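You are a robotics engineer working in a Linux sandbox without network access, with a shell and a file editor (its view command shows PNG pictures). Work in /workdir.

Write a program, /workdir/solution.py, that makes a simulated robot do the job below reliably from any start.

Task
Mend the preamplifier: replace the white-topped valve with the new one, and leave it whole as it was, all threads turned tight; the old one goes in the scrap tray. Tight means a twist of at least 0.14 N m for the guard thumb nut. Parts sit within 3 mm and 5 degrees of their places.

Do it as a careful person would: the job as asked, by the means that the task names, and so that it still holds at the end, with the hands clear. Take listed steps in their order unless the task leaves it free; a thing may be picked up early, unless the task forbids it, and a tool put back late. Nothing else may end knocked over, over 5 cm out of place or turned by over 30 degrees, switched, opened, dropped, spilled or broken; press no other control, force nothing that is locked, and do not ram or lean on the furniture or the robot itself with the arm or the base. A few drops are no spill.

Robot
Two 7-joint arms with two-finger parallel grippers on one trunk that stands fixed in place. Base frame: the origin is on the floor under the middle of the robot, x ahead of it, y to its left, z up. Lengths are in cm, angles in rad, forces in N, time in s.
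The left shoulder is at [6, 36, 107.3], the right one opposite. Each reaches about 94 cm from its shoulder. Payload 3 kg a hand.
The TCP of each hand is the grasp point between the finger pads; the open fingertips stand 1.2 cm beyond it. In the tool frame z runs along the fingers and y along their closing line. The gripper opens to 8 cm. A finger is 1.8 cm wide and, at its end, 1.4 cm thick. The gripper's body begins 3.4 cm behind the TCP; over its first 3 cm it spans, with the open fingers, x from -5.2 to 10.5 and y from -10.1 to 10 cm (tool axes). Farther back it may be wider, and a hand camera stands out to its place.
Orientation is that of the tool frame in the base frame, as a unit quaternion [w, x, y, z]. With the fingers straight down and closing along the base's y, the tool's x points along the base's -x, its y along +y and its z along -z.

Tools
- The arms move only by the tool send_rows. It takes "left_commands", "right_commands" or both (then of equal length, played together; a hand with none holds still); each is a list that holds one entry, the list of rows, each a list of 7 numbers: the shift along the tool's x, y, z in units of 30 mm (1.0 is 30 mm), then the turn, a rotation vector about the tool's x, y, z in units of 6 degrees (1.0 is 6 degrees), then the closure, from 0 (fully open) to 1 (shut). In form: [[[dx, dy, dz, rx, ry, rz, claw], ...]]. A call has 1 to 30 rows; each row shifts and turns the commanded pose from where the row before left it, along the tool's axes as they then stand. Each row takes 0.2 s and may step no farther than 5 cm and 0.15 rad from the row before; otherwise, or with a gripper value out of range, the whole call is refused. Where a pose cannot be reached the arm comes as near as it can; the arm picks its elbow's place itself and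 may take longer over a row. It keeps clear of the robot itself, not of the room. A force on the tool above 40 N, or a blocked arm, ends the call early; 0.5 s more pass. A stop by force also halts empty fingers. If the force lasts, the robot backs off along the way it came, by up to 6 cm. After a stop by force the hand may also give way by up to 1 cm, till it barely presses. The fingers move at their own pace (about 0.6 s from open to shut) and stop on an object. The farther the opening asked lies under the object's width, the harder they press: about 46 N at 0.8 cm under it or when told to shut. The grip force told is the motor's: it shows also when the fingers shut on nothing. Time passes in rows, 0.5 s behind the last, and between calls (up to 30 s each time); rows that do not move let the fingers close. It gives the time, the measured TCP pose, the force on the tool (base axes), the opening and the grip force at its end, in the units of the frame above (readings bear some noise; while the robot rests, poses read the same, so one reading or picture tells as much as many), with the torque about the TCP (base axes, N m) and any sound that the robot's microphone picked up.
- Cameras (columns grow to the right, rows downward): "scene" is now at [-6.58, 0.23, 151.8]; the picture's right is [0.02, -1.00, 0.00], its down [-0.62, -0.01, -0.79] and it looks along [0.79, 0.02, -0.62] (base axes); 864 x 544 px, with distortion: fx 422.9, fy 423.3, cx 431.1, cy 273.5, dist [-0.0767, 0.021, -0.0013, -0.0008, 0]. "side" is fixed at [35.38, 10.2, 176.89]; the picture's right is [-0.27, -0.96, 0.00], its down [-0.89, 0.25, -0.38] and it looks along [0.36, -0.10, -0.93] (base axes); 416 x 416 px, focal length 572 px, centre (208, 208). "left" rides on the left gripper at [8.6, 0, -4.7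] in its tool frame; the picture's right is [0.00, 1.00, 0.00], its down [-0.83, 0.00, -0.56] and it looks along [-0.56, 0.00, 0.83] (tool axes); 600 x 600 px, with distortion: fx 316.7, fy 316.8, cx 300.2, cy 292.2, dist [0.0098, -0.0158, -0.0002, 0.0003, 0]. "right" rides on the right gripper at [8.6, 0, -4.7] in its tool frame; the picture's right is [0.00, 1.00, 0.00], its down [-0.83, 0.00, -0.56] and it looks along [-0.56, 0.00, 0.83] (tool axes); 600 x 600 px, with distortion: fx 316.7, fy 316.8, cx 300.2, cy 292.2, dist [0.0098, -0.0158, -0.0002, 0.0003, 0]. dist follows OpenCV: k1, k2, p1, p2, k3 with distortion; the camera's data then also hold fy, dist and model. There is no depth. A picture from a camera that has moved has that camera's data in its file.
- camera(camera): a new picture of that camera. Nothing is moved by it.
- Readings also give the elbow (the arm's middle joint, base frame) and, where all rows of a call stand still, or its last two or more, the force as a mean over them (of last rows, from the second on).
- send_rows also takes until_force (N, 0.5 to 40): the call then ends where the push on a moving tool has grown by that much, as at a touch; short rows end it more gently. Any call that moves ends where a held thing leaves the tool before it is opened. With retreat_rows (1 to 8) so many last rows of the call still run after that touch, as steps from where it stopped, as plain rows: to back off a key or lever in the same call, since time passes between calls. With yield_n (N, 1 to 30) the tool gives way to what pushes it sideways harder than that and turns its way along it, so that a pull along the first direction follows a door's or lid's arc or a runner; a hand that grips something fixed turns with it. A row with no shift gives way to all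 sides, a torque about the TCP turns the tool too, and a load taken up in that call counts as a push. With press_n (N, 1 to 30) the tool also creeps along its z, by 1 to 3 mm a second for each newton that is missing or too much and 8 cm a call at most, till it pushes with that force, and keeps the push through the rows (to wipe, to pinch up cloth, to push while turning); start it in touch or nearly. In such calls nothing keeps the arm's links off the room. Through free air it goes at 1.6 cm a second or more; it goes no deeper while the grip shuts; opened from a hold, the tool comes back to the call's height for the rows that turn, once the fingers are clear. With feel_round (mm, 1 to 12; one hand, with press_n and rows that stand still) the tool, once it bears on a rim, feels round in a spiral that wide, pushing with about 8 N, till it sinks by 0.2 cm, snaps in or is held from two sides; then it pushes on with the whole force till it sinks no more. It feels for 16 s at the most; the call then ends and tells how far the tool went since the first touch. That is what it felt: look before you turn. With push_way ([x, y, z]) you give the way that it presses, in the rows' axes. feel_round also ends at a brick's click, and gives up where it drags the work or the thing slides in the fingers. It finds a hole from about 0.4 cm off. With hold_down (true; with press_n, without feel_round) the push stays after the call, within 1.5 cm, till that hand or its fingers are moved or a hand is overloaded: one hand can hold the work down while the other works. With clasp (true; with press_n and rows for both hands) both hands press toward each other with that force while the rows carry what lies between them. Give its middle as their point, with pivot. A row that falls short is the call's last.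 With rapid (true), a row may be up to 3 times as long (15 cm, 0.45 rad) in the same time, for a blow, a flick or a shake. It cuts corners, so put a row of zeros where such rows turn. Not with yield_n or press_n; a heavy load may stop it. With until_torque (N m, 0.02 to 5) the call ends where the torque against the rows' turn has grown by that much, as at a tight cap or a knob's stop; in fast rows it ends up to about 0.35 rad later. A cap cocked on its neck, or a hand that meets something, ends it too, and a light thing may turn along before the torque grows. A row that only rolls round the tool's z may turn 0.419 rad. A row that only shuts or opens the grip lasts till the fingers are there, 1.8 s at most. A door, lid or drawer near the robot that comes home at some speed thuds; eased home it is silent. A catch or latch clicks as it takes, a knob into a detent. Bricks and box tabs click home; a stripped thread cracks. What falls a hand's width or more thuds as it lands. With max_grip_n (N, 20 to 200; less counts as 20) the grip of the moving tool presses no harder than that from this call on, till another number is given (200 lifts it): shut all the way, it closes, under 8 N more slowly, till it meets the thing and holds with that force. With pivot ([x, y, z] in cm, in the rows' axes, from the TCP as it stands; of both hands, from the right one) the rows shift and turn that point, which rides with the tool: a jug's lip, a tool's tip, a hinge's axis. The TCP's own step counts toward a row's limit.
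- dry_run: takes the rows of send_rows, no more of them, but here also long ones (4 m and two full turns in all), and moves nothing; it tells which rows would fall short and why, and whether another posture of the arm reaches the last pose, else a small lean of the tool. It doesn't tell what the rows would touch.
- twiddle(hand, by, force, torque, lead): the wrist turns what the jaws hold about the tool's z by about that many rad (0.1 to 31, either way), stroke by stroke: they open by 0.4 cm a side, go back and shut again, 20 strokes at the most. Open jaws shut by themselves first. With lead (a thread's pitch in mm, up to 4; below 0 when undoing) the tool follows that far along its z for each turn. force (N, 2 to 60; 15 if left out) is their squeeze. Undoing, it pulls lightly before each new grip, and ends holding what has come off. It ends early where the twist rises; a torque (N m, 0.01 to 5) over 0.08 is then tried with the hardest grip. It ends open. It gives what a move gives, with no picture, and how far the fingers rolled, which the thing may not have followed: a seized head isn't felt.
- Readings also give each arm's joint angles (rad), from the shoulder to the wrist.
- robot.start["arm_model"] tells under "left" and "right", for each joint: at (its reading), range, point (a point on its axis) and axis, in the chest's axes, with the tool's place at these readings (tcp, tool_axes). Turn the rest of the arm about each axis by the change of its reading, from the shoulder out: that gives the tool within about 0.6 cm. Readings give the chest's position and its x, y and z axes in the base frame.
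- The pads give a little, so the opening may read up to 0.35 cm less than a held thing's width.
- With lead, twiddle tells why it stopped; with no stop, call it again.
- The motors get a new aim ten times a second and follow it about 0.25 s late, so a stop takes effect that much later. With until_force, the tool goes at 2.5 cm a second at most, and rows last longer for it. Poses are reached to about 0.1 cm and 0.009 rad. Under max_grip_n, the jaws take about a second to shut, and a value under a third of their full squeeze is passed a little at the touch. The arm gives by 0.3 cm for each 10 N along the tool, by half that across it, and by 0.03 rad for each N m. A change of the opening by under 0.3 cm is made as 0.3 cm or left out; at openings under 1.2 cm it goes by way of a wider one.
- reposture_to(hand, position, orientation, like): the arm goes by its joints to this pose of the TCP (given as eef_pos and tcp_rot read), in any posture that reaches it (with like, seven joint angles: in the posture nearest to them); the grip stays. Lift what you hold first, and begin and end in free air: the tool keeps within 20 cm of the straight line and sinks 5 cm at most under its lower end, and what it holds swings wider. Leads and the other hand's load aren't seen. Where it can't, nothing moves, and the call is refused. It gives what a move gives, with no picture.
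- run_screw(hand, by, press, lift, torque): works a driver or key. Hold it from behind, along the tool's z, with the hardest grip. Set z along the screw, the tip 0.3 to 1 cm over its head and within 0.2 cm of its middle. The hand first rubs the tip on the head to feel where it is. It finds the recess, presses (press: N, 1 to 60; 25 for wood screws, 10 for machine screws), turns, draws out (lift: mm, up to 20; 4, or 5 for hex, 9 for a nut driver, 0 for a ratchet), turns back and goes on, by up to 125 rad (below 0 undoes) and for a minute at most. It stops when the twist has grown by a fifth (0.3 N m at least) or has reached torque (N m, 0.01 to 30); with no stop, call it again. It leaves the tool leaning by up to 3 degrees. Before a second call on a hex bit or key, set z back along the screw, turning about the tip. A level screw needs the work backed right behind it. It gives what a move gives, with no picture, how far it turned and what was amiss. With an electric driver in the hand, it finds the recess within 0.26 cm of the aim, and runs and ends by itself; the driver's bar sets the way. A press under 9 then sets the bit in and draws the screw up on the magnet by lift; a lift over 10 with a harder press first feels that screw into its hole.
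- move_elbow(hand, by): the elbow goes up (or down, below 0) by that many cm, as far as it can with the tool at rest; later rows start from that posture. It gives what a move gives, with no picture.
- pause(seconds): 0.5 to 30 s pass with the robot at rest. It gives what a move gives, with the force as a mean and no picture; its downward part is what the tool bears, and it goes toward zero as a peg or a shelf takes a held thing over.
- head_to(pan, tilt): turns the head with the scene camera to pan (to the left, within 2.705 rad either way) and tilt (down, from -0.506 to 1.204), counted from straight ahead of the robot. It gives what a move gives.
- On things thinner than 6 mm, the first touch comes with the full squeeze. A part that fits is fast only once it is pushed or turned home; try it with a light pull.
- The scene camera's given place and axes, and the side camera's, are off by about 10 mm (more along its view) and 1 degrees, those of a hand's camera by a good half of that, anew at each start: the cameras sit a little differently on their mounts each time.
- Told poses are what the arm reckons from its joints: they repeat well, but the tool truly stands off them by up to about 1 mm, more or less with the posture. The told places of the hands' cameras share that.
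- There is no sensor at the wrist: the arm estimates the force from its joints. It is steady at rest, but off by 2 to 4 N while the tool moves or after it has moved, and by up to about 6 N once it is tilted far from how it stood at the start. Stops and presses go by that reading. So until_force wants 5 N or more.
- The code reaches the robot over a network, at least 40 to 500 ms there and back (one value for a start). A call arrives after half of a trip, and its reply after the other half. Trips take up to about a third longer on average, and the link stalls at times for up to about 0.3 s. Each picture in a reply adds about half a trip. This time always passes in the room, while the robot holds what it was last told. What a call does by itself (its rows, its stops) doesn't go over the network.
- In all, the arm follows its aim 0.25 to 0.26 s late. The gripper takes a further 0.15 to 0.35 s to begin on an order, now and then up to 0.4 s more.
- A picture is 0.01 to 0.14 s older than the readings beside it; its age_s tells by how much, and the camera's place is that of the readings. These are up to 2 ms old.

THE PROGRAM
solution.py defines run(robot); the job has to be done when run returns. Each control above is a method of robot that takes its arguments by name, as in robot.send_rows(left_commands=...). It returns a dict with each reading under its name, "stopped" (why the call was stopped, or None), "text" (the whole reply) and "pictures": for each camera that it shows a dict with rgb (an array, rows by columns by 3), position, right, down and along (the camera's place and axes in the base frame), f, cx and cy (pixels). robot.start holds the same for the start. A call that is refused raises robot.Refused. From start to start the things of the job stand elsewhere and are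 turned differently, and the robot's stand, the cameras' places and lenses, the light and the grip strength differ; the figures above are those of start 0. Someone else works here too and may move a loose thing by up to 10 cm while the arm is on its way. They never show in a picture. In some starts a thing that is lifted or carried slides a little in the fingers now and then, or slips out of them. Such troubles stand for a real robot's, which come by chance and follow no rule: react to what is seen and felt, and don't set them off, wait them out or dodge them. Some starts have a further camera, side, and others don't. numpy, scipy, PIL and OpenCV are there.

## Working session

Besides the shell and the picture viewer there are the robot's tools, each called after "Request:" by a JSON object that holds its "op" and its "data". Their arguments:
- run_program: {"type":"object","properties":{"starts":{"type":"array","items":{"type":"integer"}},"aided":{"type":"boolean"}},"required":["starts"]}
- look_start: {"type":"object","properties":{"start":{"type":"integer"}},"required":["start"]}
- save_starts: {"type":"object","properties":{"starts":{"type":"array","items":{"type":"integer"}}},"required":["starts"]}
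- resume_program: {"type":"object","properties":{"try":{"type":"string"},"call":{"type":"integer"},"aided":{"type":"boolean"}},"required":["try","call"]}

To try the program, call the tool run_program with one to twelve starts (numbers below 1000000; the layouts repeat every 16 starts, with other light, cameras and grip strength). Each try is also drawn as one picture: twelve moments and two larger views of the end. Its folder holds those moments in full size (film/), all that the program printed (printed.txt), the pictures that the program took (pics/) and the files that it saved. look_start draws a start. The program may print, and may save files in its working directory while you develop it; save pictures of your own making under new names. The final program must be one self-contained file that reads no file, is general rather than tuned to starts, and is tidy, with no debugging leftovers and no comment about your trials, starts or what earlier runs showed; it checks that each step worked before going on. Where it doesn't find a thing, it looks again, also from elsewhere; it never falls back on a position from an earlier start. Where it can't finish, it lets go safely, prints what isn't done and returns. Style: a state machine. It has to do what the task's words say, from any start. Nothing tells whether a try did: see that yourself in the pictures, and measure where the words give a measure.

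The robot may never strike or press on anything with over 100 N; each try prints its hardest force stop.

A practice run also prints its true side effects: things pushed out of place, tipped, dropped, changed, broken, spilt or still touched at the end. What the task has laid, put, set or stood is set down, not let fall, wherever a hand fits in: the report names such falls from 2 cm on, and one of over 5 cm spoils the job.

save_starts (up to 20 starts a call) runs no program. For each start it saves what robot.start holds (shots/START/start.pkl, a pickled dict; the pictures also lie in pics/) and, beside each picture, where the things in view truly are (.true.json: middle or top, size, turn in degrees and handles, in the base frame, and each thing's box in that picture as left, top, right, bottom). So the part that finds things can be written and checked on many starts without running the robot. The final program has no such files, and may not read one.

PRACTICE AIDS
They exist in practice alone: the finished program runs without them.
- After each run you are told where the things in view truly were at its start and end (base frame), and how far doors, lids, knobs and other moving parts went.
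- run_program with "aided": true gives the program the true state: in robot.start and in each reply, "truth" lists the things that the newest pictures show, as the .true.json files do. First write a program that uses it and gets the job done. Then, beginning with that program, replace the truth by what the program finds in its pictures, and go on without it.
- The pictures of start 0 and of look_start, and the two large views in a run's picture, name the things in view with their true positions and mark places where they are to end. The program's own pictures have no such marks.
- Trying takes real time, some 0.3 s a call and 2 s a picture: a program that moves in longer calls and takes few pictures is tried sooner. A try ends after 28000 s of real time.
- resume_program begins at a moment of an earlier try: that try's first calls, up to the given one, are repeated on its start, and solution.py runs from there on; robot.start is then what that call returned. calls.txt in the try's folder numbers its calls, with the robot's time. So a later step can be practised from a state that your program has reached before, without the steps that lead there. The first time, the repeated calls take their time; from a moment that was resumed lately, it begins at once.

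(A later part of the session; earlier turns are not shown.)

```bash
cd /workdir && cat src/20_vision.py && cat dev/hooks.py && cat dev/off.py dev/sub.py dev/lg.sh
```

```text
# ---------------------------------------------------------------- seeing


class Camera:
    """What is learnt about a hand's camera: how it truly sits on its mount, and the bench's colour in it."""

    def __init__(self):
        self.fix, self.wood = np.eye(4), None


class View:
    """A hand camera's picture, free of distortion, with the hand as it stood."""

    def __init__(self, picture, camera, hand, gap):
        self.K = np.array([[picture["f"], 0, picture["cx"]], [0, picture.get("fy", picture["f"]), picture["cy"]], [0, 0, 1]])
        self.size = picture["rgb"].shape[1::-1]
        maps = cv2.initUndistortRectifyMap(self.K, np.array(picture.get("dist", np.zeros(5)), float), None,
                                           self.K, self.size, cv2.CV_32FC1)
        self.rgb = cv2.remap(np.ascontiguousarray(picture["rgb"], np.float32), *maps, cv2.INTER_CUBIC,
                             borderMode=cv2.BORDER_REPLICATE).clip(0, 255)
        self.soft = cv2.GaussianBlur(self.rgb, (0, 0), 0.7)
        self.told = frame(*(picture[k] for k in ("position", "right", "down", "along")))
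        self.camera, self.hand, self.gap, self.tints = camera, hand, gap, None
        self.masks = [(PALM + finger_shapes(gap, 0.15), hand)]

    @property
    def eye(self):
        return self.told @ self.camera.fix

    def pixels(self, P):
        Q = carry(inv(self.eye), P)
        return Q[..., :2] / np.maximum(Q[..., 2:], 0.1) * self.K.diagonal()[:2] + self.K[:2, 2]

    def read(self, image, P):
        """An image's values where the points appear."""
        uv = np.clip(self.pixels(P).round().astype(int), 0, np.array(self.size) - 1)
        return image[uv[..., 1], uv[..., 0]]

    def sort_colours(self, bench, bodies=()):
        """Rates each pixel for each tint, against the wood at these points of the bench."""
        bench = bench[self.shows(bench, bodies)]
        if len(bench) > 40:
            self.camera.wood = np.median(self.read(self.soft, bench), 0)
        wood = np.median(self.soft, (0, 1)) if self.camera.wood is None else self.camera.wood
        q = np.log((cv2.GaussianBlur(self.rgb, (0, 0), 1.3) + 2) / (wood + 2)).astype(np.float32)
        light, warm, cool = q.mean(-1), q[..., 0] - q[..., 1], q[..., 2] - q[..., 1]
        above = lambda value, limit, span: np.clip(0.5 + (value - limit) / span, 0, 1)
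        grey, red = above(cool - warm, 0.15, 0.14), above(warm, 0.35, 0.3)
        self.tints = {"grey": grey, "red": red, "pale": grey * above(light, -0.4, 0.3),
                      "dark": grey * above(-light, 0.3, 0.3), "black": grey * above(-light, 0.6, 0.4),
                      "dim": above(-light, 0.2, 0.6), "shade": above(-light, 0.7, 0.5),
                      "wood": (1 - grey) * (1 - red) * above(light, -0.9, 0.3),
                      "brass": (1 - red) * (1 - grey) * np.maximum(above(-cool, 0.12, 0.12), 0.7 * above(-light, 0.3, 0.2))}

    def shows(self, P, bodies=(), border=3):
        """Which points are in the picture and hidden neither by the masks (hands and their loads) nor by the bodies."""
        uv = self.pixels(P)
        inside = (uv > border).all(-1) & (uv < np.array(self.size) - border).all(-1) & (carry(inv(self.eye), P)[..., 2] > 1)
        return inside & ~hidden([*self.masks, *bodies], self.eye[:3, 3], P)

    def open_area(self, margin):
        """The pixels that the hand leaves free."""
        mask = np.ones(self.size[::-1], np.uint8)
        for s in PALM + finger_shapes(self.gap):
            P = carry(self.hand, s.skin(1.0))
            P = P[carry(inv(self.eye), P)[:, 2] > 1.0]
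            cv2.fillConvexPoly(mask, cv2.convexHull(self.pixels(P).round().astype(np.int32)), 0)
        return cv2.erode(mask, np.ones((2 * margin + 1,) * 2, np.uint8), borderValue=1)


def stereo(a, b):
    """The points that two views from side by side (a left of b) agree on."""
    base = b.eye[:3, 3] - a.eye[:3, 3]
    down = unit(np.cross(a.eye[:3, 2], base))
    level = frame(a.eye[:3, 3], unit(base), down, np.cross(unit(base), down))
    warps = [a.K @ level[:3, :3].T @ v.eye[:3, :3] @ np.linalg.inv(v.K) for v in (a, b)]
    pad = lambda image: cv2.copyMakeBorder(image, 0, 0, 96, 0, cv2.BORDER_CONSTANT)
    left, right = (pad(cv2.warpPerspective(v.soft, H, a.size).astype(np.uint8))
                   for v, H in zip((a, b), warps))
    free = [cv2.warpPerspective(v.open_area(22), H, a.size, flags=cv2.INTER_NEAREST) for v, H in zip((a, b), warps)]
    matcher = cv2.StereoSGBM_create(0, 96, 7, P1=600, P2=4000, disp12MaxDiff=1, preFilterCap=31, uniquenessRatio=15,
                                    speckleWindowSize=150, speckleRange=1, mode=cv2.STEREO_SGBM_MODE_HH)
    disparity = matcher.compute(left, right)[:, 96:] / 16.0
    v, u = np.nonzero((disparity > 12) & (free[0] > 0))
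    d = disparity[v, u]
    good = (u - d > 6) & (free[1][v, np.maximum(u - d, 0).astype(int)] > 0)
    depth = a.K[0, 0] * np.linalg.norm(base) / d
    Q = np.stack([(u - a.K[0, 2]) / a.K[0, 0], (v - a.K[1, 2]) / a.K[1, 1], np.ones_like(d)], 1) * depth[:, None]
    return carry(level, Q[good])


def outline(view, bodies, others):
    """The visible points of the bodies' outline: their places, pixels and normals, and the pixels that each
    moves along its normal for a cm's move along x, y and z."""
    eye, points, tangents = view.eye, [np.zeros((0, 3))], [np.zeros((0, 3))]
    for shapes, T in bodies:
        local = carry(inv(T), eye[:3, 3])
        step = np.clip(np.linalg.norm(local - (0, 0, 4)) / 70, 0.12, 0.6)
        for shape in shapes:
            for P, D in shape.outline(local, step):
                points.append(carry(T, P))
                tangents.append(D @ T[:3, :3].T)
    P, D = np.vstack(points), np.vstack(tangents)
    seen = view.shows(P, [*bodies, *others], 5)
    P, D = P[seen], D[seen]
    uv, Q = view.pixels(P), carry(inv(eye), P)
    normals = unit(view.pixels(P + 0.01 * D) - uv)[:, ::-1] * (1, -1)
    g = normals * view.K.diagonal()[:2] / Q[:, 2:]
    return P, uv, normals, np.column_stack([g, -(g * Q[:, :2]).sum(1) / Q[:, 2]]) @ eye[:3, :3].T


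def slopes(view, uv, normals, width):
    """How steeply the colour changes along each normal, in half-pixel steps from -width to width."""
    along, profile = np.arange(-width - 0.5, width + 0.51, 0.5), 0
    for off in (-1.5, 0, 1.5):
        at = (uv[:, None] + along[:, None] * normals[:, None] + off * normals[:, None, ::-1] * (-1, 1)).astype(np.float32)
        profile = profile + cv2.remap(view.soft, at[..., 0], at[..., 1], cv2.INTER_LINEAR, borderMode=cv2.BORDER_REPLICATE) / 3
    return np.linalg.norm(profile[:, 2:] - profile[:, :-2], axis=2)


def nearest_edges(slope):
    """For each row of slopes, how far from the middle the likeliest edge lies (px), and how strong it is."""
    along = (np.arange(slope.shape[1]) - slope.shape[1] // 2) / 2
    peak = (slope[:, 1:-1] >= slope[:, 2:]) & (slope[:, 1:-1] > slope[:, :-2])
    merit = np.where(peak, np.sqrt(slope[:, 1:-1]) * np.exp(-0.5 * (along[1:-1] / (0.6 * along[-1])) ** 2), 0)
    k, row = merit.argmax(1) + 1, np.arange(len(slope))
    a, b, c = slope[row, k - 1], slope[row, k], slope[row, k + 1]
    found = merit.max(1) > 0
    return (along[k] + 0.25 * (a - c) / np.minimum(a - 2 * b + c, -1e-6)) * found, b * found


def vote(J, slope):
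    """The move, in units of its spread, that puts most of the outline on edges; J gives the pixels for a unit."""
    dice, every = np.random.default_rng(0), 1 + len(J) // 500
    J, gain = J[::every], np.tanh(slope[::every] / 18).astype(np.float32)
    moves, rows = np.vstack([np.zeros(12), dice.normal(0, 0.85, (2500, 12))]), np.arange(len(J))
    free = np.abs(J).max(0) > 0
    for blur, scatter in ((3.0, 0.25), (2.0, 0.12), (1.0, 0.05), (1.0, 0.0)):
        soft = cv2.GaussianBlur(gain, (0, 1), blur)
        k = np.clip((2 * moves @ J.T + gain.shape[1] / 2).astype(int), 0, gain.shape[1] - 1)
        score = soft[rows, k].mean(1) - 0.006 * (moves[:, free] ** 2).sum(1)
        moves = moves[np.argsort(-score)[:30]]
        moves = np.vstack([moves, np.repeat(moves, 30, 0) + dice.normal(0, scatter, (900, 12))])
    return moves[0]


def fit(views, bodies, about, spread, others=(), camera=None):
    """Moves the bodies as one till their outline lies on the pictures' edges.

    They move in the frame `about`; `spread` gives the likely size of that move along and round each of its axes
    (cm, degrees; 0 forbids it). With `camera`, its place on the hand is corrected as well.
    Gives the move and the share of the outline that has an edge under it.
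    """
    spread = np.r_[spread[:3], np.radians(spread[3:]), np.r_[0.5, 0.5, 0.7, [0.01] * 3] * (camera is not None)]
    total, start, support = np.zeros(12), np.eye(4) if camera is None else camera.fix, 0.0
    for width in (40, 4, 2.5, 2, 2) if camera is None else (40, 12, 9, 6, 4, 3, 3, 2, 2, 2, 2):
        here = about @ twist(total[:6])
        levers, slope = [], []
        for view in views:
            P, uv, normals, g = outline(view, [(s, here @ inv(about) @ T) for s, T in bodies], others)
            if len(P):
                lever = [np.hstack([g @ F[:3, :3], np.cross(P - F[:3, 3], g) @ F[:3, :3]]) for F in (here, view.eye)]
                levers.append(np.hstack([lever[0], -lever[1]]) * spread)
                slope.append(slopes(view, uv, normals, width))
        if sum(map(len, levers)) < 12:
            return np.eye(4), 0.0
        J, slope = np.vstack(levers), np.vstack(slope)
        if width > 20:
            step = vote(J, slope)
        else:
            off, strength = nearest_edges(slope)
            before, left, trust = total / np.maximum(spread, 1e-9), off * 0.4, np.clip((strength - 4) / 10, 0, 1)
            for _ in range(8):
                weight = trust / (1 + (left / max(0.45, width / 5)) ** 2) ** 2
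                step = np.linalg.solve(J.T @ (J * weight[:, None]) + 2 * np.eye(12), J.T @ (weight * off) - 2 * before)
                left = off - J @ step
            support = float(np.mean(trust * (np.abs(left) < 1.2)))
        total += step * spread
        if camera is not None:
            camera.fix = start @ twist(total[6:])
    return about @ twist(total[:6]) @ inv(about), support


def likeness(views, kind, T, moves, seen):
    """How well the colours suit a part at T, shifted by each of the moves; `seen` tells which view shows which."""
    score = np.ones(len(moves))
    groups = [(tint, carry(T, P), 0.0) for tint, P in kind.tints.items()] + [("wood", kind.border(T), 0.35)]
    for tint, P, floor in groups:
        shares = [view.read(view.tints[tint], moves[:, None] + P).mean(1) for view in views]
        score *= floor + (1 - floor) * (shares * seen).sum(0) / np.maximum(seen.sum(0), 1)
    return score


def resemblance(views, kind, T, others, riders=()):
    """The likeness at one pose, from the points that show; None where no view shows most of the part."""
    groups = [(tint, carry(T, P), 0.0) for tint, P in kind.tints.items()]
    views = [view for view in views if view.shows(np.vstack([P for _, P, _ in groups]), others).mean() > 0.7]
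    score = 1.0
    for tint, P, floor in groups + [("wood", kind.border(T), 0.35)] if views else ():
        hiding = [*others, *riders] + ([(kind.shapes, T)] if floor else [])
        shown = np.concatenate([view.read(view.tints[tint], P[view.shows(P, hiding)]) for view in views])
        score *= floor + (1 - floor) * (float(shown.mean()) if len(shown) else 0.8)
    return score if views else None


def search(views, kind, places, others, riders=(), tries=7):
    """Looks for a part that rests at one of the places: by colour, then by outline. Gives its pose and a rating.

    `riders` are bodies that it carries, in its own frame.
    """
    guesses = []
    for rest in kind.rests:
        middle = places + carry(rest, kind.middle)
        seen = np.array([view.shows(middle, others) for view in views]) & (distance(others, middle) > 0.8)
        if not seen.any():
            continue
        tint = next(iter(kind.tints))
        near = [view.read(cv2.blur(view.tints[tint], (25, 25)), middle) for view in views]
        keep = (near * seen).sum(0) > 0.06 * seen.sum(0)
        for yaw in kind.yaws if keep.any() else ():
            score = likeness(views, kind, turn(EZ, yaw) @ rest, places[keep], seen[:, keep])
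            guesses += [(score[k], places[keep][k], yaw, rest) for k in np.argsort(-score)[:60] if score[k] > 0.12]
    best, tried = (None, 0.0), []
    for _, place, yaw, rest in sorted(guesses, key=lambda guess: -guess[0]):
        if len(tried) == tries:
            break
        if any(np.linalg.norm(place - p) < 1.6 and abs(wrap(yaw - y)) < 25 and r is rest for p, y, r in tried):
            continue
        tried.append((place, yaw, rest))
        F = pose(place) @ turn(EZ, yaw)
        bodies = [(shapes, F @ rest @ T) for shapes, T in [(kind.shapes, np.eye(4)), *riders]]
        move, support = fit(views, bodies, F, (0.8, 0.8, 0, 0, 0, 0 if kind.round else 10), others)
        alike = resemblance(views, kind, move @ F @ rest, others, [(shapes, move @ T) for shapes, T in bodies[1:]])
        rating = support * (alike or 0.0) ** 0.5
        if rating > best[1]:
            best = move @ F @ rest, rating
    return best


def stripe(view, T, others):
    """Where the white stripe is on a standing valve's base: degrees round its axis, and how squarely it was seen."""
    angles = np.radians(np.arange(0, 360, 1.5))
    out = np.stack([np.cos(angles), np.sin(angles), 0 * angles], 1)
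    P = carry(T, 1.58 * out + np.linspace(1.8, 3.0, 7)[:, None, None] * EZ)
    facing = out @ T[:3, :3].T @ unit((view.eye[:3, 3] - T[:3, 3]) * (1, 1, 0))
    uv = view.pixels(P).astype(np.float32)
    light = np.median(np.log(cv2.remap(view.soft.mean(2), uv[..., 0], uv[..., 1], cv2.INTER_LINEAR) + 5), 0)
    ridge = (light - np.maximum(np.roll(light, 10), np.roll(light, -10))) * ((facing > 0.45) & view.shows(P, others).all(0))
    k = ridge.argmax()
    if ridge[k] < 0.25:
        return None, 0.0
    near = np.arange(-7, 8)
    weight = np.maximum(np.take(light, k + near, mode="wrap") - light[k] + 0.6 * ridge[k], 0)
    return 1.5 * (k + near @ weight / weight.sum()), facing[k]




# ======== dev hooks: logging against the truth, state dumps for resuming
import os, pickle, time, traceback, glob, json
np.set_printoptions(suppress=True, precision=2, linewidth=200)
_log = open("log.txt", "w", buffering=1)
_J, _N, _CPU = [None], [0], [time.process_time()]
TRUE = {"guard plate": ("guard plate", .49), "shield": ("valve shield", 4.33), "left nut": ("guard thumb nut", .75), "right nut": ("guard thumb nut", .75),
        "new valve": ("valve", 4.1), "old valve": ("white-topped valve", 4.1), "holder": ("valve holder", 1.), "scrap tray": ("scrap tray", 1.2)}
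def log(*a):
    t = _J[0].arms[0].readings["time_s"] if _J[0] else 0
    print(f"[{_N[0]} {t:.0f}s]", *a, file=_log)
def terr(part, T=None, frame_=None):
    if part.name not in TRUE: return ""
    name, z = TRUE[part.name]; T = part.pose if T is None else T; c = carry(T, (0, 0, z))
    ts = [t for t in _J[0].arms[0].readings.get("truth", []) if t["name"] == name and "centre" in t]
    if not ts: return ""
    t = min(ts, key=lambda t: np.linalg.norm(t["centre"] - c)); e = c - t["centre"]
    return f"ERR {e if frame_ is None else e @ frame_[:3, :3]} yaw {heading(T[:3, 0]):.1f}/{t['yaw']} tilt {between(T[:3, 2], EZ):.1f}/{t['tilt']}"
def wrap_(cls, name, after=None, before=None):
    f = getattr(cls, name)
    def g(self, *a, **k):
        if before: before(self, *a, **k)
        r = f(self, *a, **k)
        if after: after(self, r, *a, **k)
        return r
    setattr(cls, name, g)
def _call(self, r, tool, **k):
    _N[0] += 1
    extra = [l[:200] for l in r["text"].split("\n") if l.strip() and not l.startswith(("stops so far", "left_", "right_", "chest", "head", "time_s", "truth", "left joints", "right joints"))]
    if tool == "camera": extra = []
    if tool == "twiddle" or "until_torque" in k: extra.append(f"STOPPED={r['stopped']}")
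    extra = [e.split("; the commanded")[0].replace("the force on the tool changed by as much as was asked", "TOUCH").replace(f" ({self.name} hand)", "") for e in extra]
    if any(w in e for e in extra for w in ("leant", "blocked", "heard", "left the tool")): log("  NOTE", *extra)
    opts = {a: b for a, b in k.items() if not a.endswith("commands") and a not in ("hand", "camera", "position", "orientation", "like")}
    rows = k.get(self.name + "_commands", [[]])[0]
    cpu = time.process_time() - _CPU[0]; _CPU[0] += cpu
    log(f"    {self.name[0]} {tool} {len(rows) or ''} {opts or ''} p={self.pose[:3, 3]} yaw={heading(-self.pose[:3, 0]):.1f} lean={between(self.pose[:3, 2], -EZ):.1f} F={self.reading('ft_force')} Mz={self.reading('moment')[2]:.2f} gap={self.gap} q={self.reading('joint angles')} cpu={cpu:.1f}", *extra)
wrap_(Arm, "call", _call)
def _pre(s, poses, **o): s._pred = s.trace(poses, s.reading("joint angles"))[0] if len(poses) > 7 and not o else None
def _post(s, r, poses, **o):
    if s._pred is not None and not r:
        q = s.reading("joint angles"); e = s.chain.forward(np.array([q, s._pred]))[1][:, 3, 1]
        if np.abs(q - s._pred).max() > 0.25 or abs(e[0] - e[1]) > 2 or s.side * e[0] > s.elbow_room + 1: log(f"  PRED {s.name} dq={q - s._pred} elbow {e} room {s.elbow_room:.0f}")
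wrap_(Arm, "play", _post, _pre)
wrap_(Worker, "measure", lambda s, r, views, part, *a, **k: log(f"  measure {part.name} sup={r[1]:.2f} d={r[0][:3, 3] - part.pose[:3, 3]} at {r[0][:3, 3]} {heading(r[0][:3, 0]):.2f}", terr(part, r[0])))
wrap_(Worker, "confirm", lambda s, r, views, part, *a, **k: r is False and log(f"  NOT CONFIRMED {part.name}"))
wrap_(Worker, "seek", lambda s, r, views, part, *a, **k: log(f"  seek {part.name} {r}", *((part.pose[:3, 3], terr(part)) if r else ())))
wrap_(Worker, "hold_fit", before=lambda s, arm, part, move, sup: log(f"  hold {part.name} sup={sup:.2f} move={(inv(arm.pose) @ move @ arm.pose)[:3, 3]} {np.degrees(rotvec(inv(arm.pose) @ move @ arm.pose))[1]:.1f} belief", terr(part, None, arm.pose), "fit", terr(part, move @ part.pose, arm.pose)))
wrap_(Worker, "probe", before=lambda s, part, goal, h: log(f"  probe {part.name} off={(part.pose[:3, 3] - goal[:3, 3])} yaw={heading((inv(goal) @ part.pose)[:3, 0]):.2f}"))
wrap_(Worker, "choose", lambda s, r, part, *a, **k: log(f"  choose {part.name}", r and (r[0].name, r[1].pose[:3, 3], r[1].pose[:3, 2])))
wrap_(Worker, "let_go", before=lambda s, part, parent, T, lift: log(f"  let go {part.name} {part.pose[:3, 3]}", None if T is None else T[:3, 3]))
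wrap_(Job, "calibrate", lambda s, r, views, sp: log(f"  calibrated n={len(views)} amp {s.amp.pose[:3, 3]} {heading(s.amp.pose[:3, 0]):.2f} fix {views[0].camera.fix[:3, 3]} {np.degrees(rotvec(views[0].camera.fix))}", terr(s.shield)))
wrap_(Job, "find_stripe", lambda s, r, arm: log(f"  stripe {r}", terr(s.new)))
wrap_(Job, "recover", before=lambda s, state, trouble: log(f"TROUBLE {state.name}: {trouble}"))
wrap_(Job, "seen", before=lambda s, part, move, sup: log(f"  inspect {part.name} sup={sup:.2f} move={move[:3, 3]}"))
wrap_(Job, "proves_tight", lambda s, r, arm: log(f"  proves_tight {r}"))
wrap_(Job, "tray_is_filled", lambda s, r: log(f"  tray filled {r}"))
wrap_(Worker, "look_below", lambda s, r, part, seats: log(f"  look_below {part.name} -> {part.parent and part.parent.name}", [(t["centre"], t["yaw"], t["tilt"]) for t in s.arms[0].readings.get("truth", []) if t["name"] == TRUE[part.name][0]]))
_stripe = stripe
def stripe(view, T, others):
    r = _stripe(view, T, others); log(f"  stripe? cam yaw {heading(-view.hand[:3, 0]):.0f}", r[0] and f"{wrap(r[0] + heading(T[:3, 0]) - 180):.1f} facing {r[1]:.2f}"); return r
KINDS = {k: v for k, v in globals().items() if isinstance(v, Kind)}
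GRIPS_ = lambda: {f"{k}": v for k, v in globals().items() if isinstance(v, Grip)}
def dump(s, state, **more):
    ref = lambda p: None if p is None else p.name
    parts = [s.amp, s.tray, s.holder, s.new, s.old, s.shield, s.plate, *s.nuts]
    d = dict(state=state, parts={p.name: (ref(p.parent), p.local, p.lost, [k for k, v in KINDS.items() if v is p.kind][0], p in s.room.parts, p in s.fast, p.dropped) for p in parts},
             room=(s.room.height, s.room.corners, s.room.wood, s.room.clutter), cams=[(a.camera.fix, a.camera.wood, a.claw) for a in s.arms], model=s.arms[0].readings["arm_model"],
             grips={p.name: tuple(g) for p, g in s.grips.items()}, call=_N[0])
    if more: d.update(more); d["room"] = (*d["room"][:2], d["room"][2].astype(np.float32), d["room"][3].astype(np.float32))
    pickle.dump(d, open(f"{'view' if more else 'state'}_{_N[0]:04d}.pkl", "wb"))
def _pic(arm, v):
    p = dict(arm.readings["pictures"][arm.name]); p["rgb"] = cv2.imencode(".png", np.ascontiguousarray(p["rgb"]))[1]
    dump(_J[0], "", pic=p, arm=arm.name, readings={k: v for k, v in arm.readings.items() if k != "pictures"})
wrap_(Arm, "picture", _pic)
for st in list(State)[:-1]:
    wrap_(Job, st.name.lower(), before=lambda s, st=st: (log(f"STATE {st.name}"), dump(s, st.name)))
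def restore(robot, d):
    j = Job(robot); parts = {p.name: p for p in j.room.parts}; things = {**parts, **{a.name: a for a in j.arms}, None: None}
    for n, (parent, local, lost, kind, there, tight, *dropped) in d["parts"].items():
        p = parts[n]; p.parent, p.local, p.lost, p.kind = things[parent], local, lost, KINDS[kind]
        if not there: j.room.parts.remove(p)
        if tight: j.fast.add(p)
        p.dropped = any(dropped)
    j.room.height, j.room.corners, j.room.wood, j.room.clutter = d["room"]
    for arm in j.arms: arm.elbow_room = max(abs(arm.shoulder[1]) + 9, (arm.side * j.room.corners[:, 1]).max() - 7)
    for a, c in zip(j.arms, d["cams"]): a.camera.fix, a.camera.wood, a.claw = c
    j.grips = {parts[n]: next((v for v in GRIPS_().values() if np.allclose(v.pose, g[0])), Grip(*g)) for n, g in d["grips"].items()}
    return j
def run(robot):
    try:
        if "arm_model" not in robot.start or robot.start["time_s"] > 1:
            d = pickle.load(open(open("/workdir/dev/resume.txt").read().strip(), "rb"))
            robot.start["arm_model"] = d["model"]; _N[0] = d["call"]
            _J[0] = restore(robot, d); _J[0].run(State[d["state"]])
        else:
            _J[0] = Job(robot); _J[0].run()
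    except Exception:
        traceback.print_exc(file=_log); raise
"""offline harness: exec sources + hooks' restore with a fake robot"""
import glob, pickle, os, sys
_src = "".join(open(f).read() for f in sorted(glob.glob("/workdir/src/*.py")))
exec(compile(_src, "/tmp/_src.py", "exec")); open("/tmp/_src.py", "w").write(_src)
np.set_printoptions(suppress=True, precision=2, linewidth=200)
KINDS = {k: v for k, v in globals().items() if isinstance(v, Kind)}
GRIPS_ = lambda: {f"{k}": v for k, v in globals().items() if isinstance(v, Grip)}
_h = open("/workdir/dev/hooks.py").read()
exec(_h[_h.index("def restore("):_h.index("def run(robot)")])
class Fake:
    class Refused(Exception): pass
    def __init__(s, n): s.start = pickle.load(open(f"/workdir/shots/{n % 16}/start.pkl", "rb"))
def load(path, n=None):
    n = int(path.split("start")[1].split("/")[0]) if n is None else n
    j = restore(Fake(n), pickle.load(open(path, "rb")))
    for a in j.arms: put(a, a.home, a.home_joints)
    return j
def put(a, T, q):
    x, y, z, w = Rotation.from_matrix(T[:3, :3]).as_quat()
    a.readings.update({f"{a.name}_eef_pos": T[:3, 3], f"{a.name}_tcp_rot": [w, x, y, z], f"{a.name}_joint angles": q})
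def why(j, arm, poses, gap, lift, spare=()):
    poses = np.array(poses)
    d = np.linalg.norm(poses[:, :3, 3] - 21 * poses[:, :3, 2] - arm.shoulder, axis=1)
    hand, fingers = j.room.clearance(arm, poses, gap, spare=spare)
    up = j.room.clearance(arm, raised(poses, lift), gap, spare=spare)[0]
    room, fore = arm.reach(poses, lift)
    print(np.column_stack([d, hand, fingers, up, room, j.room.forearm_room(arm, fore)]))
def top(j, out="/tmp/top.png", extra=()):
    im = np.full((900, 1500, 3), 255, np.uint8); f = lambda P: np.stack([750 - P[:, 1] * 10, 900 - (P[:, 0] - 35) * 10], 1).astype(int)
    for u, v in f(j.room.wood): cv2.circle(im, (u, v), 2, (200, 220, 235), -1)
    cv2.rectangle(im, *f(j.room.corners).tolist(), (0, 0, 0))
    for (u, v), z in sorted(zip(f(j.room.clutter).tolist(), j.room.clutter[:, 2]), key=lambda t: -t[1]): cv2.circle(im, (u, v), 2, (int(min(255, (z - 80) * 8)), 0, int(max(0, 255 - (z - 80) * 8))), -1)
    for p in [p for p in j.room.parts if p.placed]:
        for u, v in f(carry(p.pose, p.kind.skin)): cv2.circle(im, (u, v), 1, (0, 150, 0), -1)
    for P in extra:
        for u, v in f(P): cv2.circle(im, (u, v), 1, (255, 160, 0), -1)
    cv2.imwrite(out, im)
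def at(run, call, masked=True):
    """job and view at a picture of a run"""
    path = glob.glob(f"/workdir/runs/{run}*/view_{call:04d}.pkl")[0]; d = pickle.load(open(path, "rb")); j = load(path)
    j.arms[0].readings.update(d["readings"]); arm = j.arms[d["arm"] == "right"]
    v = View({**d["pic"], "rgb": cv2.imdecode(d["pic"]["rgb"], 1)}, arm.camera, arm.pose, arm.gap)
    v.masks.append(j.other(arm).body)
    if masked: v.masks += [p.body for p in j.room.parts if p.parent in j.arms]
    if j.room.corners is not None: v.sort_colours(j.room.wood, j.room.bodies())
    return j, arm, v
def calls(run): return sorted(int(f[-8:-4]) for f in glob.glob(f"/workdir/runs/{run}*/view_*.pkl"))
exec(open("/workdir/dev/ds.py").read())
def logged(run, call):
    """job at the last state dump up to a call, arms as the log has them"""
    import re
    d = glob.glob(f"/workdir/runs/{run}*")[0]
    f = max((f for f in glob.glob(d + "/state_*") + glob.glob(d + "/view_*") if int(f[-8:-4]) <= call), key=lambda f: (int(f[-8:-4]), "state" in f)); j = load(f)
    for l in open(d + "/log.txt"):
        m = re.match(r"\[(\d+) \d+s\]     ([lr]) .* p=\[(.*?)\].* gap=(\S+) q=\[(.*?)\]", l)
        if m and int(m[1]) <= call:
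            a = j.arms[m[2] == "r"]; q = np.array(m[5].split(), float); T = a.chain.forward(q[None])[0][0]; T[:3, 3] = np.array(m[3].split(), float)
            put(a, T, q); a.readings[f"{a.name}_finger_gap"] = float(m[4])
    return j
def sub(p, a, b, n=1):
    p = "/workdir/src/" + [f for f in __import__("os").listdir("/workdir/src") if f.startswith(str(p))][0] if "/" not in str(p) else p
    s = open(p).read(); assert s.count(a) >= 1, (p, a); open(p, "w").write(s.replace(a, b) if n == 0 else s.replace(a, b, n))
def span(p, a, b, new):
    p = "/workdir/src/" + [f for f in __import__("os").listdir("/workdir/src") if f.startswith(str(p))][0] if "/" not in str(p) else p
    s = open(p).read(); i = s.index(a); k = s.index(b, i) if b else len(s); open(p, "w").write(s[:i] + new + s[k:])
#!/bin/bash
# lg.sh RUN [from_call] [to_call] [v|q|s]: compact log (s = only states, troubles, probes, notes)
for f in $(ls -d /workdir/runs/$1*); do
awk -v a=${2:-0} -v b=${3:-99999} '{n=$1; gsub(/\[/,"",n); if ($1 !~ /^\[/ || (n+0>=a && n+0<=b)) print}' $f/log.txt | if [ "$4" = v ]; then grep -v " camera  \| measure \| hold " | sed -E 's/ q=\[[^]]*\]//; s/ cpu=0\.[0-9]//; s/send_rows/rows/; s/  +/ /g'; elif [ "$4" = q ]; then cat; elif [ "$4" = s ]; then grep -v "^\[[0-9]* [0-9]*s\]     [lr] \| measure \| hold \| choose " | sed -E 's/  +/ /g'; else grep -v "^\[[0-9]* [0-9]*s\]     [lr] " | sed -E 's/  +/ /g; s/ at \[[^]]*\] [-0-9.]*//'; fi | cut -c1-${W:-210}; done
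```

```bash
cd /workdir && cat dev/plan.py && ls runs | tail -30 && df -h . | tail -1
```

```text
"""kinematic rehearsal of the whole job: plan.py LAYOUTS [seed] [v]"""
exec(open("/workdir/dev/off.py").read())
import time, io, contextlib, traceback
J = [None]; NOTE = []; V = "v" in sys.argv; T_ = [0.0]; RNG = [np.random.default_rng(0)]
def play(self, poses, **o):
    j = J[0]; poses = list(poses)
    keep, self.elbow_room = self.elbow_room, self.elbow_room + 3
    q, room, fore, halts = self.trace(poses, self.reading("joint angles"))
    self.elbow_room = keep
    if halts: NOTE.append('ELBOWOUT')
    if room.min() < 0.02: NOTE.append(f"JOINT {self.name} {room.min():.2f} {q} at {poses[-1][:3, 3]}")
    load = j.room.load(self)
    c = j.room.clearance(self, np.array(poses), self.gap)[0].min()
    if c < 0.25: NOTE.append(f"CLOSE {self.name} {c:.2f} at {poses[-1][:3, 3]}")
    put(self, poses[-1], q); T_[0] += 0.2 * len(poses) + 0.7
    self.readings["text"] = "snap"
    if V: print("   ", self.name, len(poses), poses[-1][:3, 3], f"yaw {heading(-poses[-1][:3, 0]):.0f} lean {between(poses[-1][:3, 2], -EZ):.0f} room {room.min():.2f} clear {c:.1f}")
Arm.play = play
def call(self, tool, **k):
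    if tool == "reposture_to": put(self, self.home, self.home_joints); NOTE.append("repost")
    if tool == "move_elbow": put(self, self.pose, self.chain.elbow_up(self.reading("joint angles")[None])[0]); NOTE.append("elb")
    return {"text": "come off torque asked", "stopped": "x" if tool == "twiddle" else None}
Arm.call = call
def jaws(self, gap):
    self.claw = float(np.clip(1 - gap / 8, 0, 1)); self.readings[f"{self.name}_finger_gap"] = gap or W[0]
Arm.jaws = jaws; W = [2.0]
_c = Worker.close_on
def close_on(self, arm, part, grip): W[0] = grip.width; _c(self, arm, part, grip)
Worker.close_on = close_on
def feel(self, goal, cm=0.2):
    load = J[0].room.load(self)
    if cm <= 0.2 and load: goal = raised(goal, 0.55)
    self.play(path(self.pose, goal, cm=cm)[0]); return False
Arm.feel = feel
class Blind:
    tints = {"wood": None}
    def shows(s, P, b=()): return np.zeros(len(P), bool)
Worker.look = lambda s, arm: Blind()
Worker.review = lambda s, arm, wanted=None, view=None: Blind()
Worker.seek = lambda s, *a: True
Job.tray_is_filled = lambda s: True
Job.proves_tight = lambda s, arm: True
Worker.check_hold = lambda s, arm, view=None: None
Worker.take_stock = lambda s, *a: None
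Worker.measure = lambda s, views, part, *a, **k: (part.pose, 0.7)
def find_stripe(s, arm):
    for yaw in (0, 75, -75, -135, 130):
        if s.gaze(arm, carry(s.new.pose, (0, 0, 3)), yaw, 17) is None: NOTE.append(f"nogaze{yaw}")
    if not getattr(s, "rolled", 0): s.new.pose = s.new.pose @ turn(EZ, RNG[0].uniform(0, 360)); s.rolled = 1
    return True
Job.find_stripe = find_stripe
if hasattr(Job, "inspect"): Job.inspect = lambda s: State.DONE
_lg = Worker.let_go
def let_go(s, part, parent, T, lift):
    NOTE.append(f"{part.parent.name[0]}:{part.name.split()[0]}" + (f"@{(part.middle - s.amp.pose[:3, 3])[:2].round().astype(int).tolist()}".replace(" ", "") if parent is None else ""))
    _lg(s, part, parent, T, lift)
Worker.let_go = let_go
_dr = Worker.drag
def drag(s, part, spot): a = part.middle; _dr(s, part, spot); NOTE.append(f'DRAG{(part.middle - a)[:2]}')
Worker.drag = drag
def jostle(j, part, rng):
    for _ in range(200):
        a, r = rng.uniform(0, 6.28), rng.uniform(3, 10); T = shift(r * np.cos(a), r * np.sin(a)) @ part.pose; P = carry(T, part.kind.skin)
        if j.room.inset(P).min() > 1 and KDTree(j.room.obstacles(j.arms[0], [part, *j.arms])).query(P)[0].min() > 1.5 and min(np.linalg.norm((T[:3, 3] - a.shoulder)[:2]) for a in j.arms) < 80:
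            part.pose = T; return
if __name__ == "__main__":
  seed = int(sys.argv[2]) if len(sys.argv) > 2 and sys.argv[2].isdigit() else 0
  for n in eval(sys.argv[1]):
    J[0] = j = load(f"/workdir/dev/st/{n}.pkl", n); NOTE.clear(); T_[0] = 0; t = time.process_time(); RNG[0] = rng = np.random.default_rng(seed * 100 + n)
    if seed:
        for p in (j.new, j.holder, j.tray): jostle(j, p, rng)
    out = io.StringIO()
    with contextlib.redirect_stdout(sys.stdout if V else out):
        try: j.run(State.STAND_VALVE)
        except Exception: traceback.print_exc(file=sys.stdout)
    lines = Counter(l for l in out.getvalue().split("\n") if l and "mended" not in l)
    print(n, f"cpu {time.process_time() - t:.0f} t {T_[0]:.0f}", " ".join(NOTE)[:420], "".join(f"\n      {c}x {l[:150]}" for l, c in lines.items()), flush=True)
018_start24
018_start25
018_start26
018_start27
018_start28
018_start29
018_start30
019_start5
020_start5
021_start5
022_start3
023_start3
024_start3
025_start3
026_start3
027_start0
027_start3
028_start32
028_start33
028_start34
028_start35
028_start36
028_start37
028_start38
028_start39
028_start40
028_start41
028_start42
028_start43
029_start32
/dev/vda        252G  3.5G   78G   5% /
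```

```bash
cd /workdir && cp -r src /tmp/src_bak_$(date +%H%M) && cat dev/slides.py && cat dev/ds.py && OMP_NUM_THREADS=1 python3 dev/slides.py 028 2>&1 | tail -30
```

```text
import sys,glob,re,numpy as np
for d in sorted(sum((glob.glob(f"/workdir/runs/{r}*") for r in sys.argv[1:]),[])):
    last={}; out=[]; n=0
    try: L=open(d+"/log.txt").read().split("\n")
    except: continue
    for l in L:
        m=re.match(r"\[(\d+) \d+s\]\s+hold (.*?) sup=([\d.]+) move=\[(.*?)\] (\S+) belief ERR \[(.*?)\] yaw \S+ tilt ([\d.]+)/(\d+)",l)
        if "let go" in l or "choose" in l: last={}
        if "left the tool" in l and "NOTE" in l: out.append(f"LEFT@{l.split()[0][1:]}")
        if "heard: thud" in l and "NOTE" in l: out.append(f"THUD@{l.split()[0][1:]}")
        if m:
            n+=1; e=np.array(m[6].split(),float); t=float(m[7])-float(m[8]); p=last.get(m[2],(np.zeros(3),0))
            if np.abs(e-p[0]).max()>0.27 or abs(t-p[1])>3: out.append(f"{m[2]}@{m[1]} {e} tilt{t:+.0f} fit[{' '.join(m[4].split())}] sup{m[3]}")
            last[m[2]]=e,t
    print(d.split("/")[-1],n," | ".join(out))
# dataset access (dev only)
import glob,json,os
from PIL import Image
np.set_printoptions(suppress=True,precision=2,linewidth=170)
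def edges_near(v,uv,n,w): return nearest_edges(slopes(v,uv,n,w)) if len(uv) else (np.zeros(0),np.zeros(0))
def compare(v,bodies,others,w):
    P,uv,n,g=outline(v,bodies,others); return (P,g,*edges_near(v,uv,n,w))
def pic(path):
    path=path.replace('.png','').replace('.json','')
    d=json.load(open(path+'.json')); d['rgb']=np.array(Image.open(path+'.png').convert('RGB')); return d
class Cam:
    def __init__(s): s.fix=np.eye(4)
def survey(n):
    d=glob.glob(f'/workdir/runs/01[678]_start{n}')[0]; D=json.load(open(d+'/data.json'))
    fs=sorted(f for f in glob.glob(d+'/pics/*.png') if '/000_' not in f); cams={'left':Camera(),'right':Camera()}; out={}
    for f,(tag,h,T,gap) in zip(fs,D['log']):
        out.setdefault(tag+(h[0] if tag=='cal' else ''),[]).append(View(pic(f),cams[h],np.array(T),gap))
    return out,D['seen'],cams
def save(ims,cols,f='/tmp/a.png'):
    h=max(i.shape[0] for i in ims); w=max(i.shape[1] for i in ims); W=np.zeros((h*((len(ims)+cols-1)//cols),w*cols,3),np.uint8)
    for k,i in enumerate(ims): W[k//cols*h:k//cols*h+i.shape[0],k%cols*w:k%cols*w+i.shape[1]]=i if i.ndim==3 else i[...,None]
    Image.fromarray(W).save(f)
def draw(v,bodies,others=(),s=1,crop=None,w=2.5,gain=1.3):
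    P,g,off,st=compare(v,bodies,others,w); im=cv2.resize(np.clip(v.rgb*gain,0,255).astype(np.uint8),None,fx=s,fy=s,interpolation=cv2.INTER_CUBIC)
    for p,o,k in zip(v.pixels(P),off,st): cv2.circle(im,tuple(np.round((p+.5)*s-.5).astype(int).tolist()),1,(0,255,0) if abs(o)<1 and k>6 else (255,0,0),-1)
    if crop is not None and np.ndim(crop)==0:
        c=np.clip(v.pixels(P).mean(0),crop/2,600-crop/2).astype(int) if len(P) else np.array([300,300]); crop=(*(c-crop//2),*(c+crop//2))
    return im if crop is None else im[int(crop[1]*s):int(crop[3]*s),int(crop[0]*s):int(crop[2]*s)]
def dimfit(cases,par,free,widths=(3,2,2),damp=5):
    """cases: [(view, par->bodies, others)]; numeric fit of shape parameters"""
    for w in widths:
        Js=[];rs=[];ws=[]
        for v,f,others in cases:
            def pts(p):
                out=[]
                for sh,T in f(p):
                    loc=carry(inv(T),v.eye[:3,3])
                    for s in sh:
                        for P,D in s.outline(loc,.3): out.append((carry(T,P),D@T[:3,:3].T))
                return out
            A=pts(par); P=np.vstack([a[0] for a in A]); D=np.vstack([a[1] for a in A]); ok=v.shows(P,[*f(par),*others],6)
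            if ok.sum()<3: continue
            uv=v.pixels(P[ok]); n=unit(v.pixels(P[ok]+.01*D[ok])-uv)[:,::-1]*(1,-1); off,st=edges_near(v,uv,n,w); J=[]
            for k in free:
                B=pts({**par,k:par[k]+1e-5}); P2=np.vstack([b[0] if a[0].shape==b[0].shape else a[0] for a,b in zip(A,B)])
                J.append(((v.pixels(P2[ok])-uv)*n).sum(1)/1e-5)
            Js.append(np.array(J).T); rs.append(off); ws.append(np.clip((st-4)/10,0,1))
        J=np.vstack(Js);r=np.concatenate(rs);w0=np.concatenate(ws);x=np.zeros(len(free))
        for it in range(8):
            W=w0/(1+((r-J@x)*(1 if it else .4)/max(.45,w/5))**2)**2
            x=np.linalg.solve(J.T@(J*W[:,None])+np.eye(len(free))*damp,J.T@(W*r))
        for k,d in zip(free,x): par[k]+=d
    return np.median(np.abs(r-J@x)[w0>.5])
028_start32 26 old valve@147 [ 0.06  0.08 -0.26] tilt+0 fit[-0.16 -0. 0.27] sup0.54
028_start33 24 
028_start34 26 
028_start35 24 
028_start36 24 
028_start37 24 
028_start38 0 
028_start39 14 left nut@156 [ 0.05 -0.02  0.05] tilt-2 fit[-0.15 -0. 0.] sup0.85
028_start40 25 new valve@47 [ 0.24 -0.   -0.23] tilt-4 fit[-0.26 0. 0.07] sup0.33 | shield@150 [-0.23 -0.02 -1.66] tilt+0 fit[-0.01 0. 0.09] sup0.15 | LEFT@177 | THUD@178
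028_start41 13 new valve@66 [ 0.03  0.02 -0.07] tilt+4 fit[-0.09 0. 0.33] sup0.39 | new valve@72 [-0.07  0.03 -0.11] tilt-4 fit[-0.02 -0. 0.18] sup0.31 | new valve@74 [-0.02 -0.04 -0.08] tilt+4 fit[-0.06 0. 0.09] sup0.37 | new valve@80 [-0.06  0.05 -0.07] tilt-3 fit[-0.09 0. 0.03] sup0.51 | new valve@82 [ 0.11 -0.04 -0.28] tilt+6 fit[0. 0. 0.14] sup0.29 | new valve@88 [ 0.08  0.03 -0.28] tilt-6 fit[-0.05 -0. 0.13] sup0.33 | new valve@90 [ 0.14 -0.06 -0.33] tilt+7 fit[-0.01 0. 0.15] sup0.32 | new valve@105 [ 0.11  0.07 -0.5 ] tilt-14 fit[0.04 0. 0.36] sup0.37
028_start42 11 new valve@45 [ 0.33 -0.   -1.  ] tilt-1 fit[-0.15 0. -0.14] sup0.22 | LEFT@90
028_start43 26 
```

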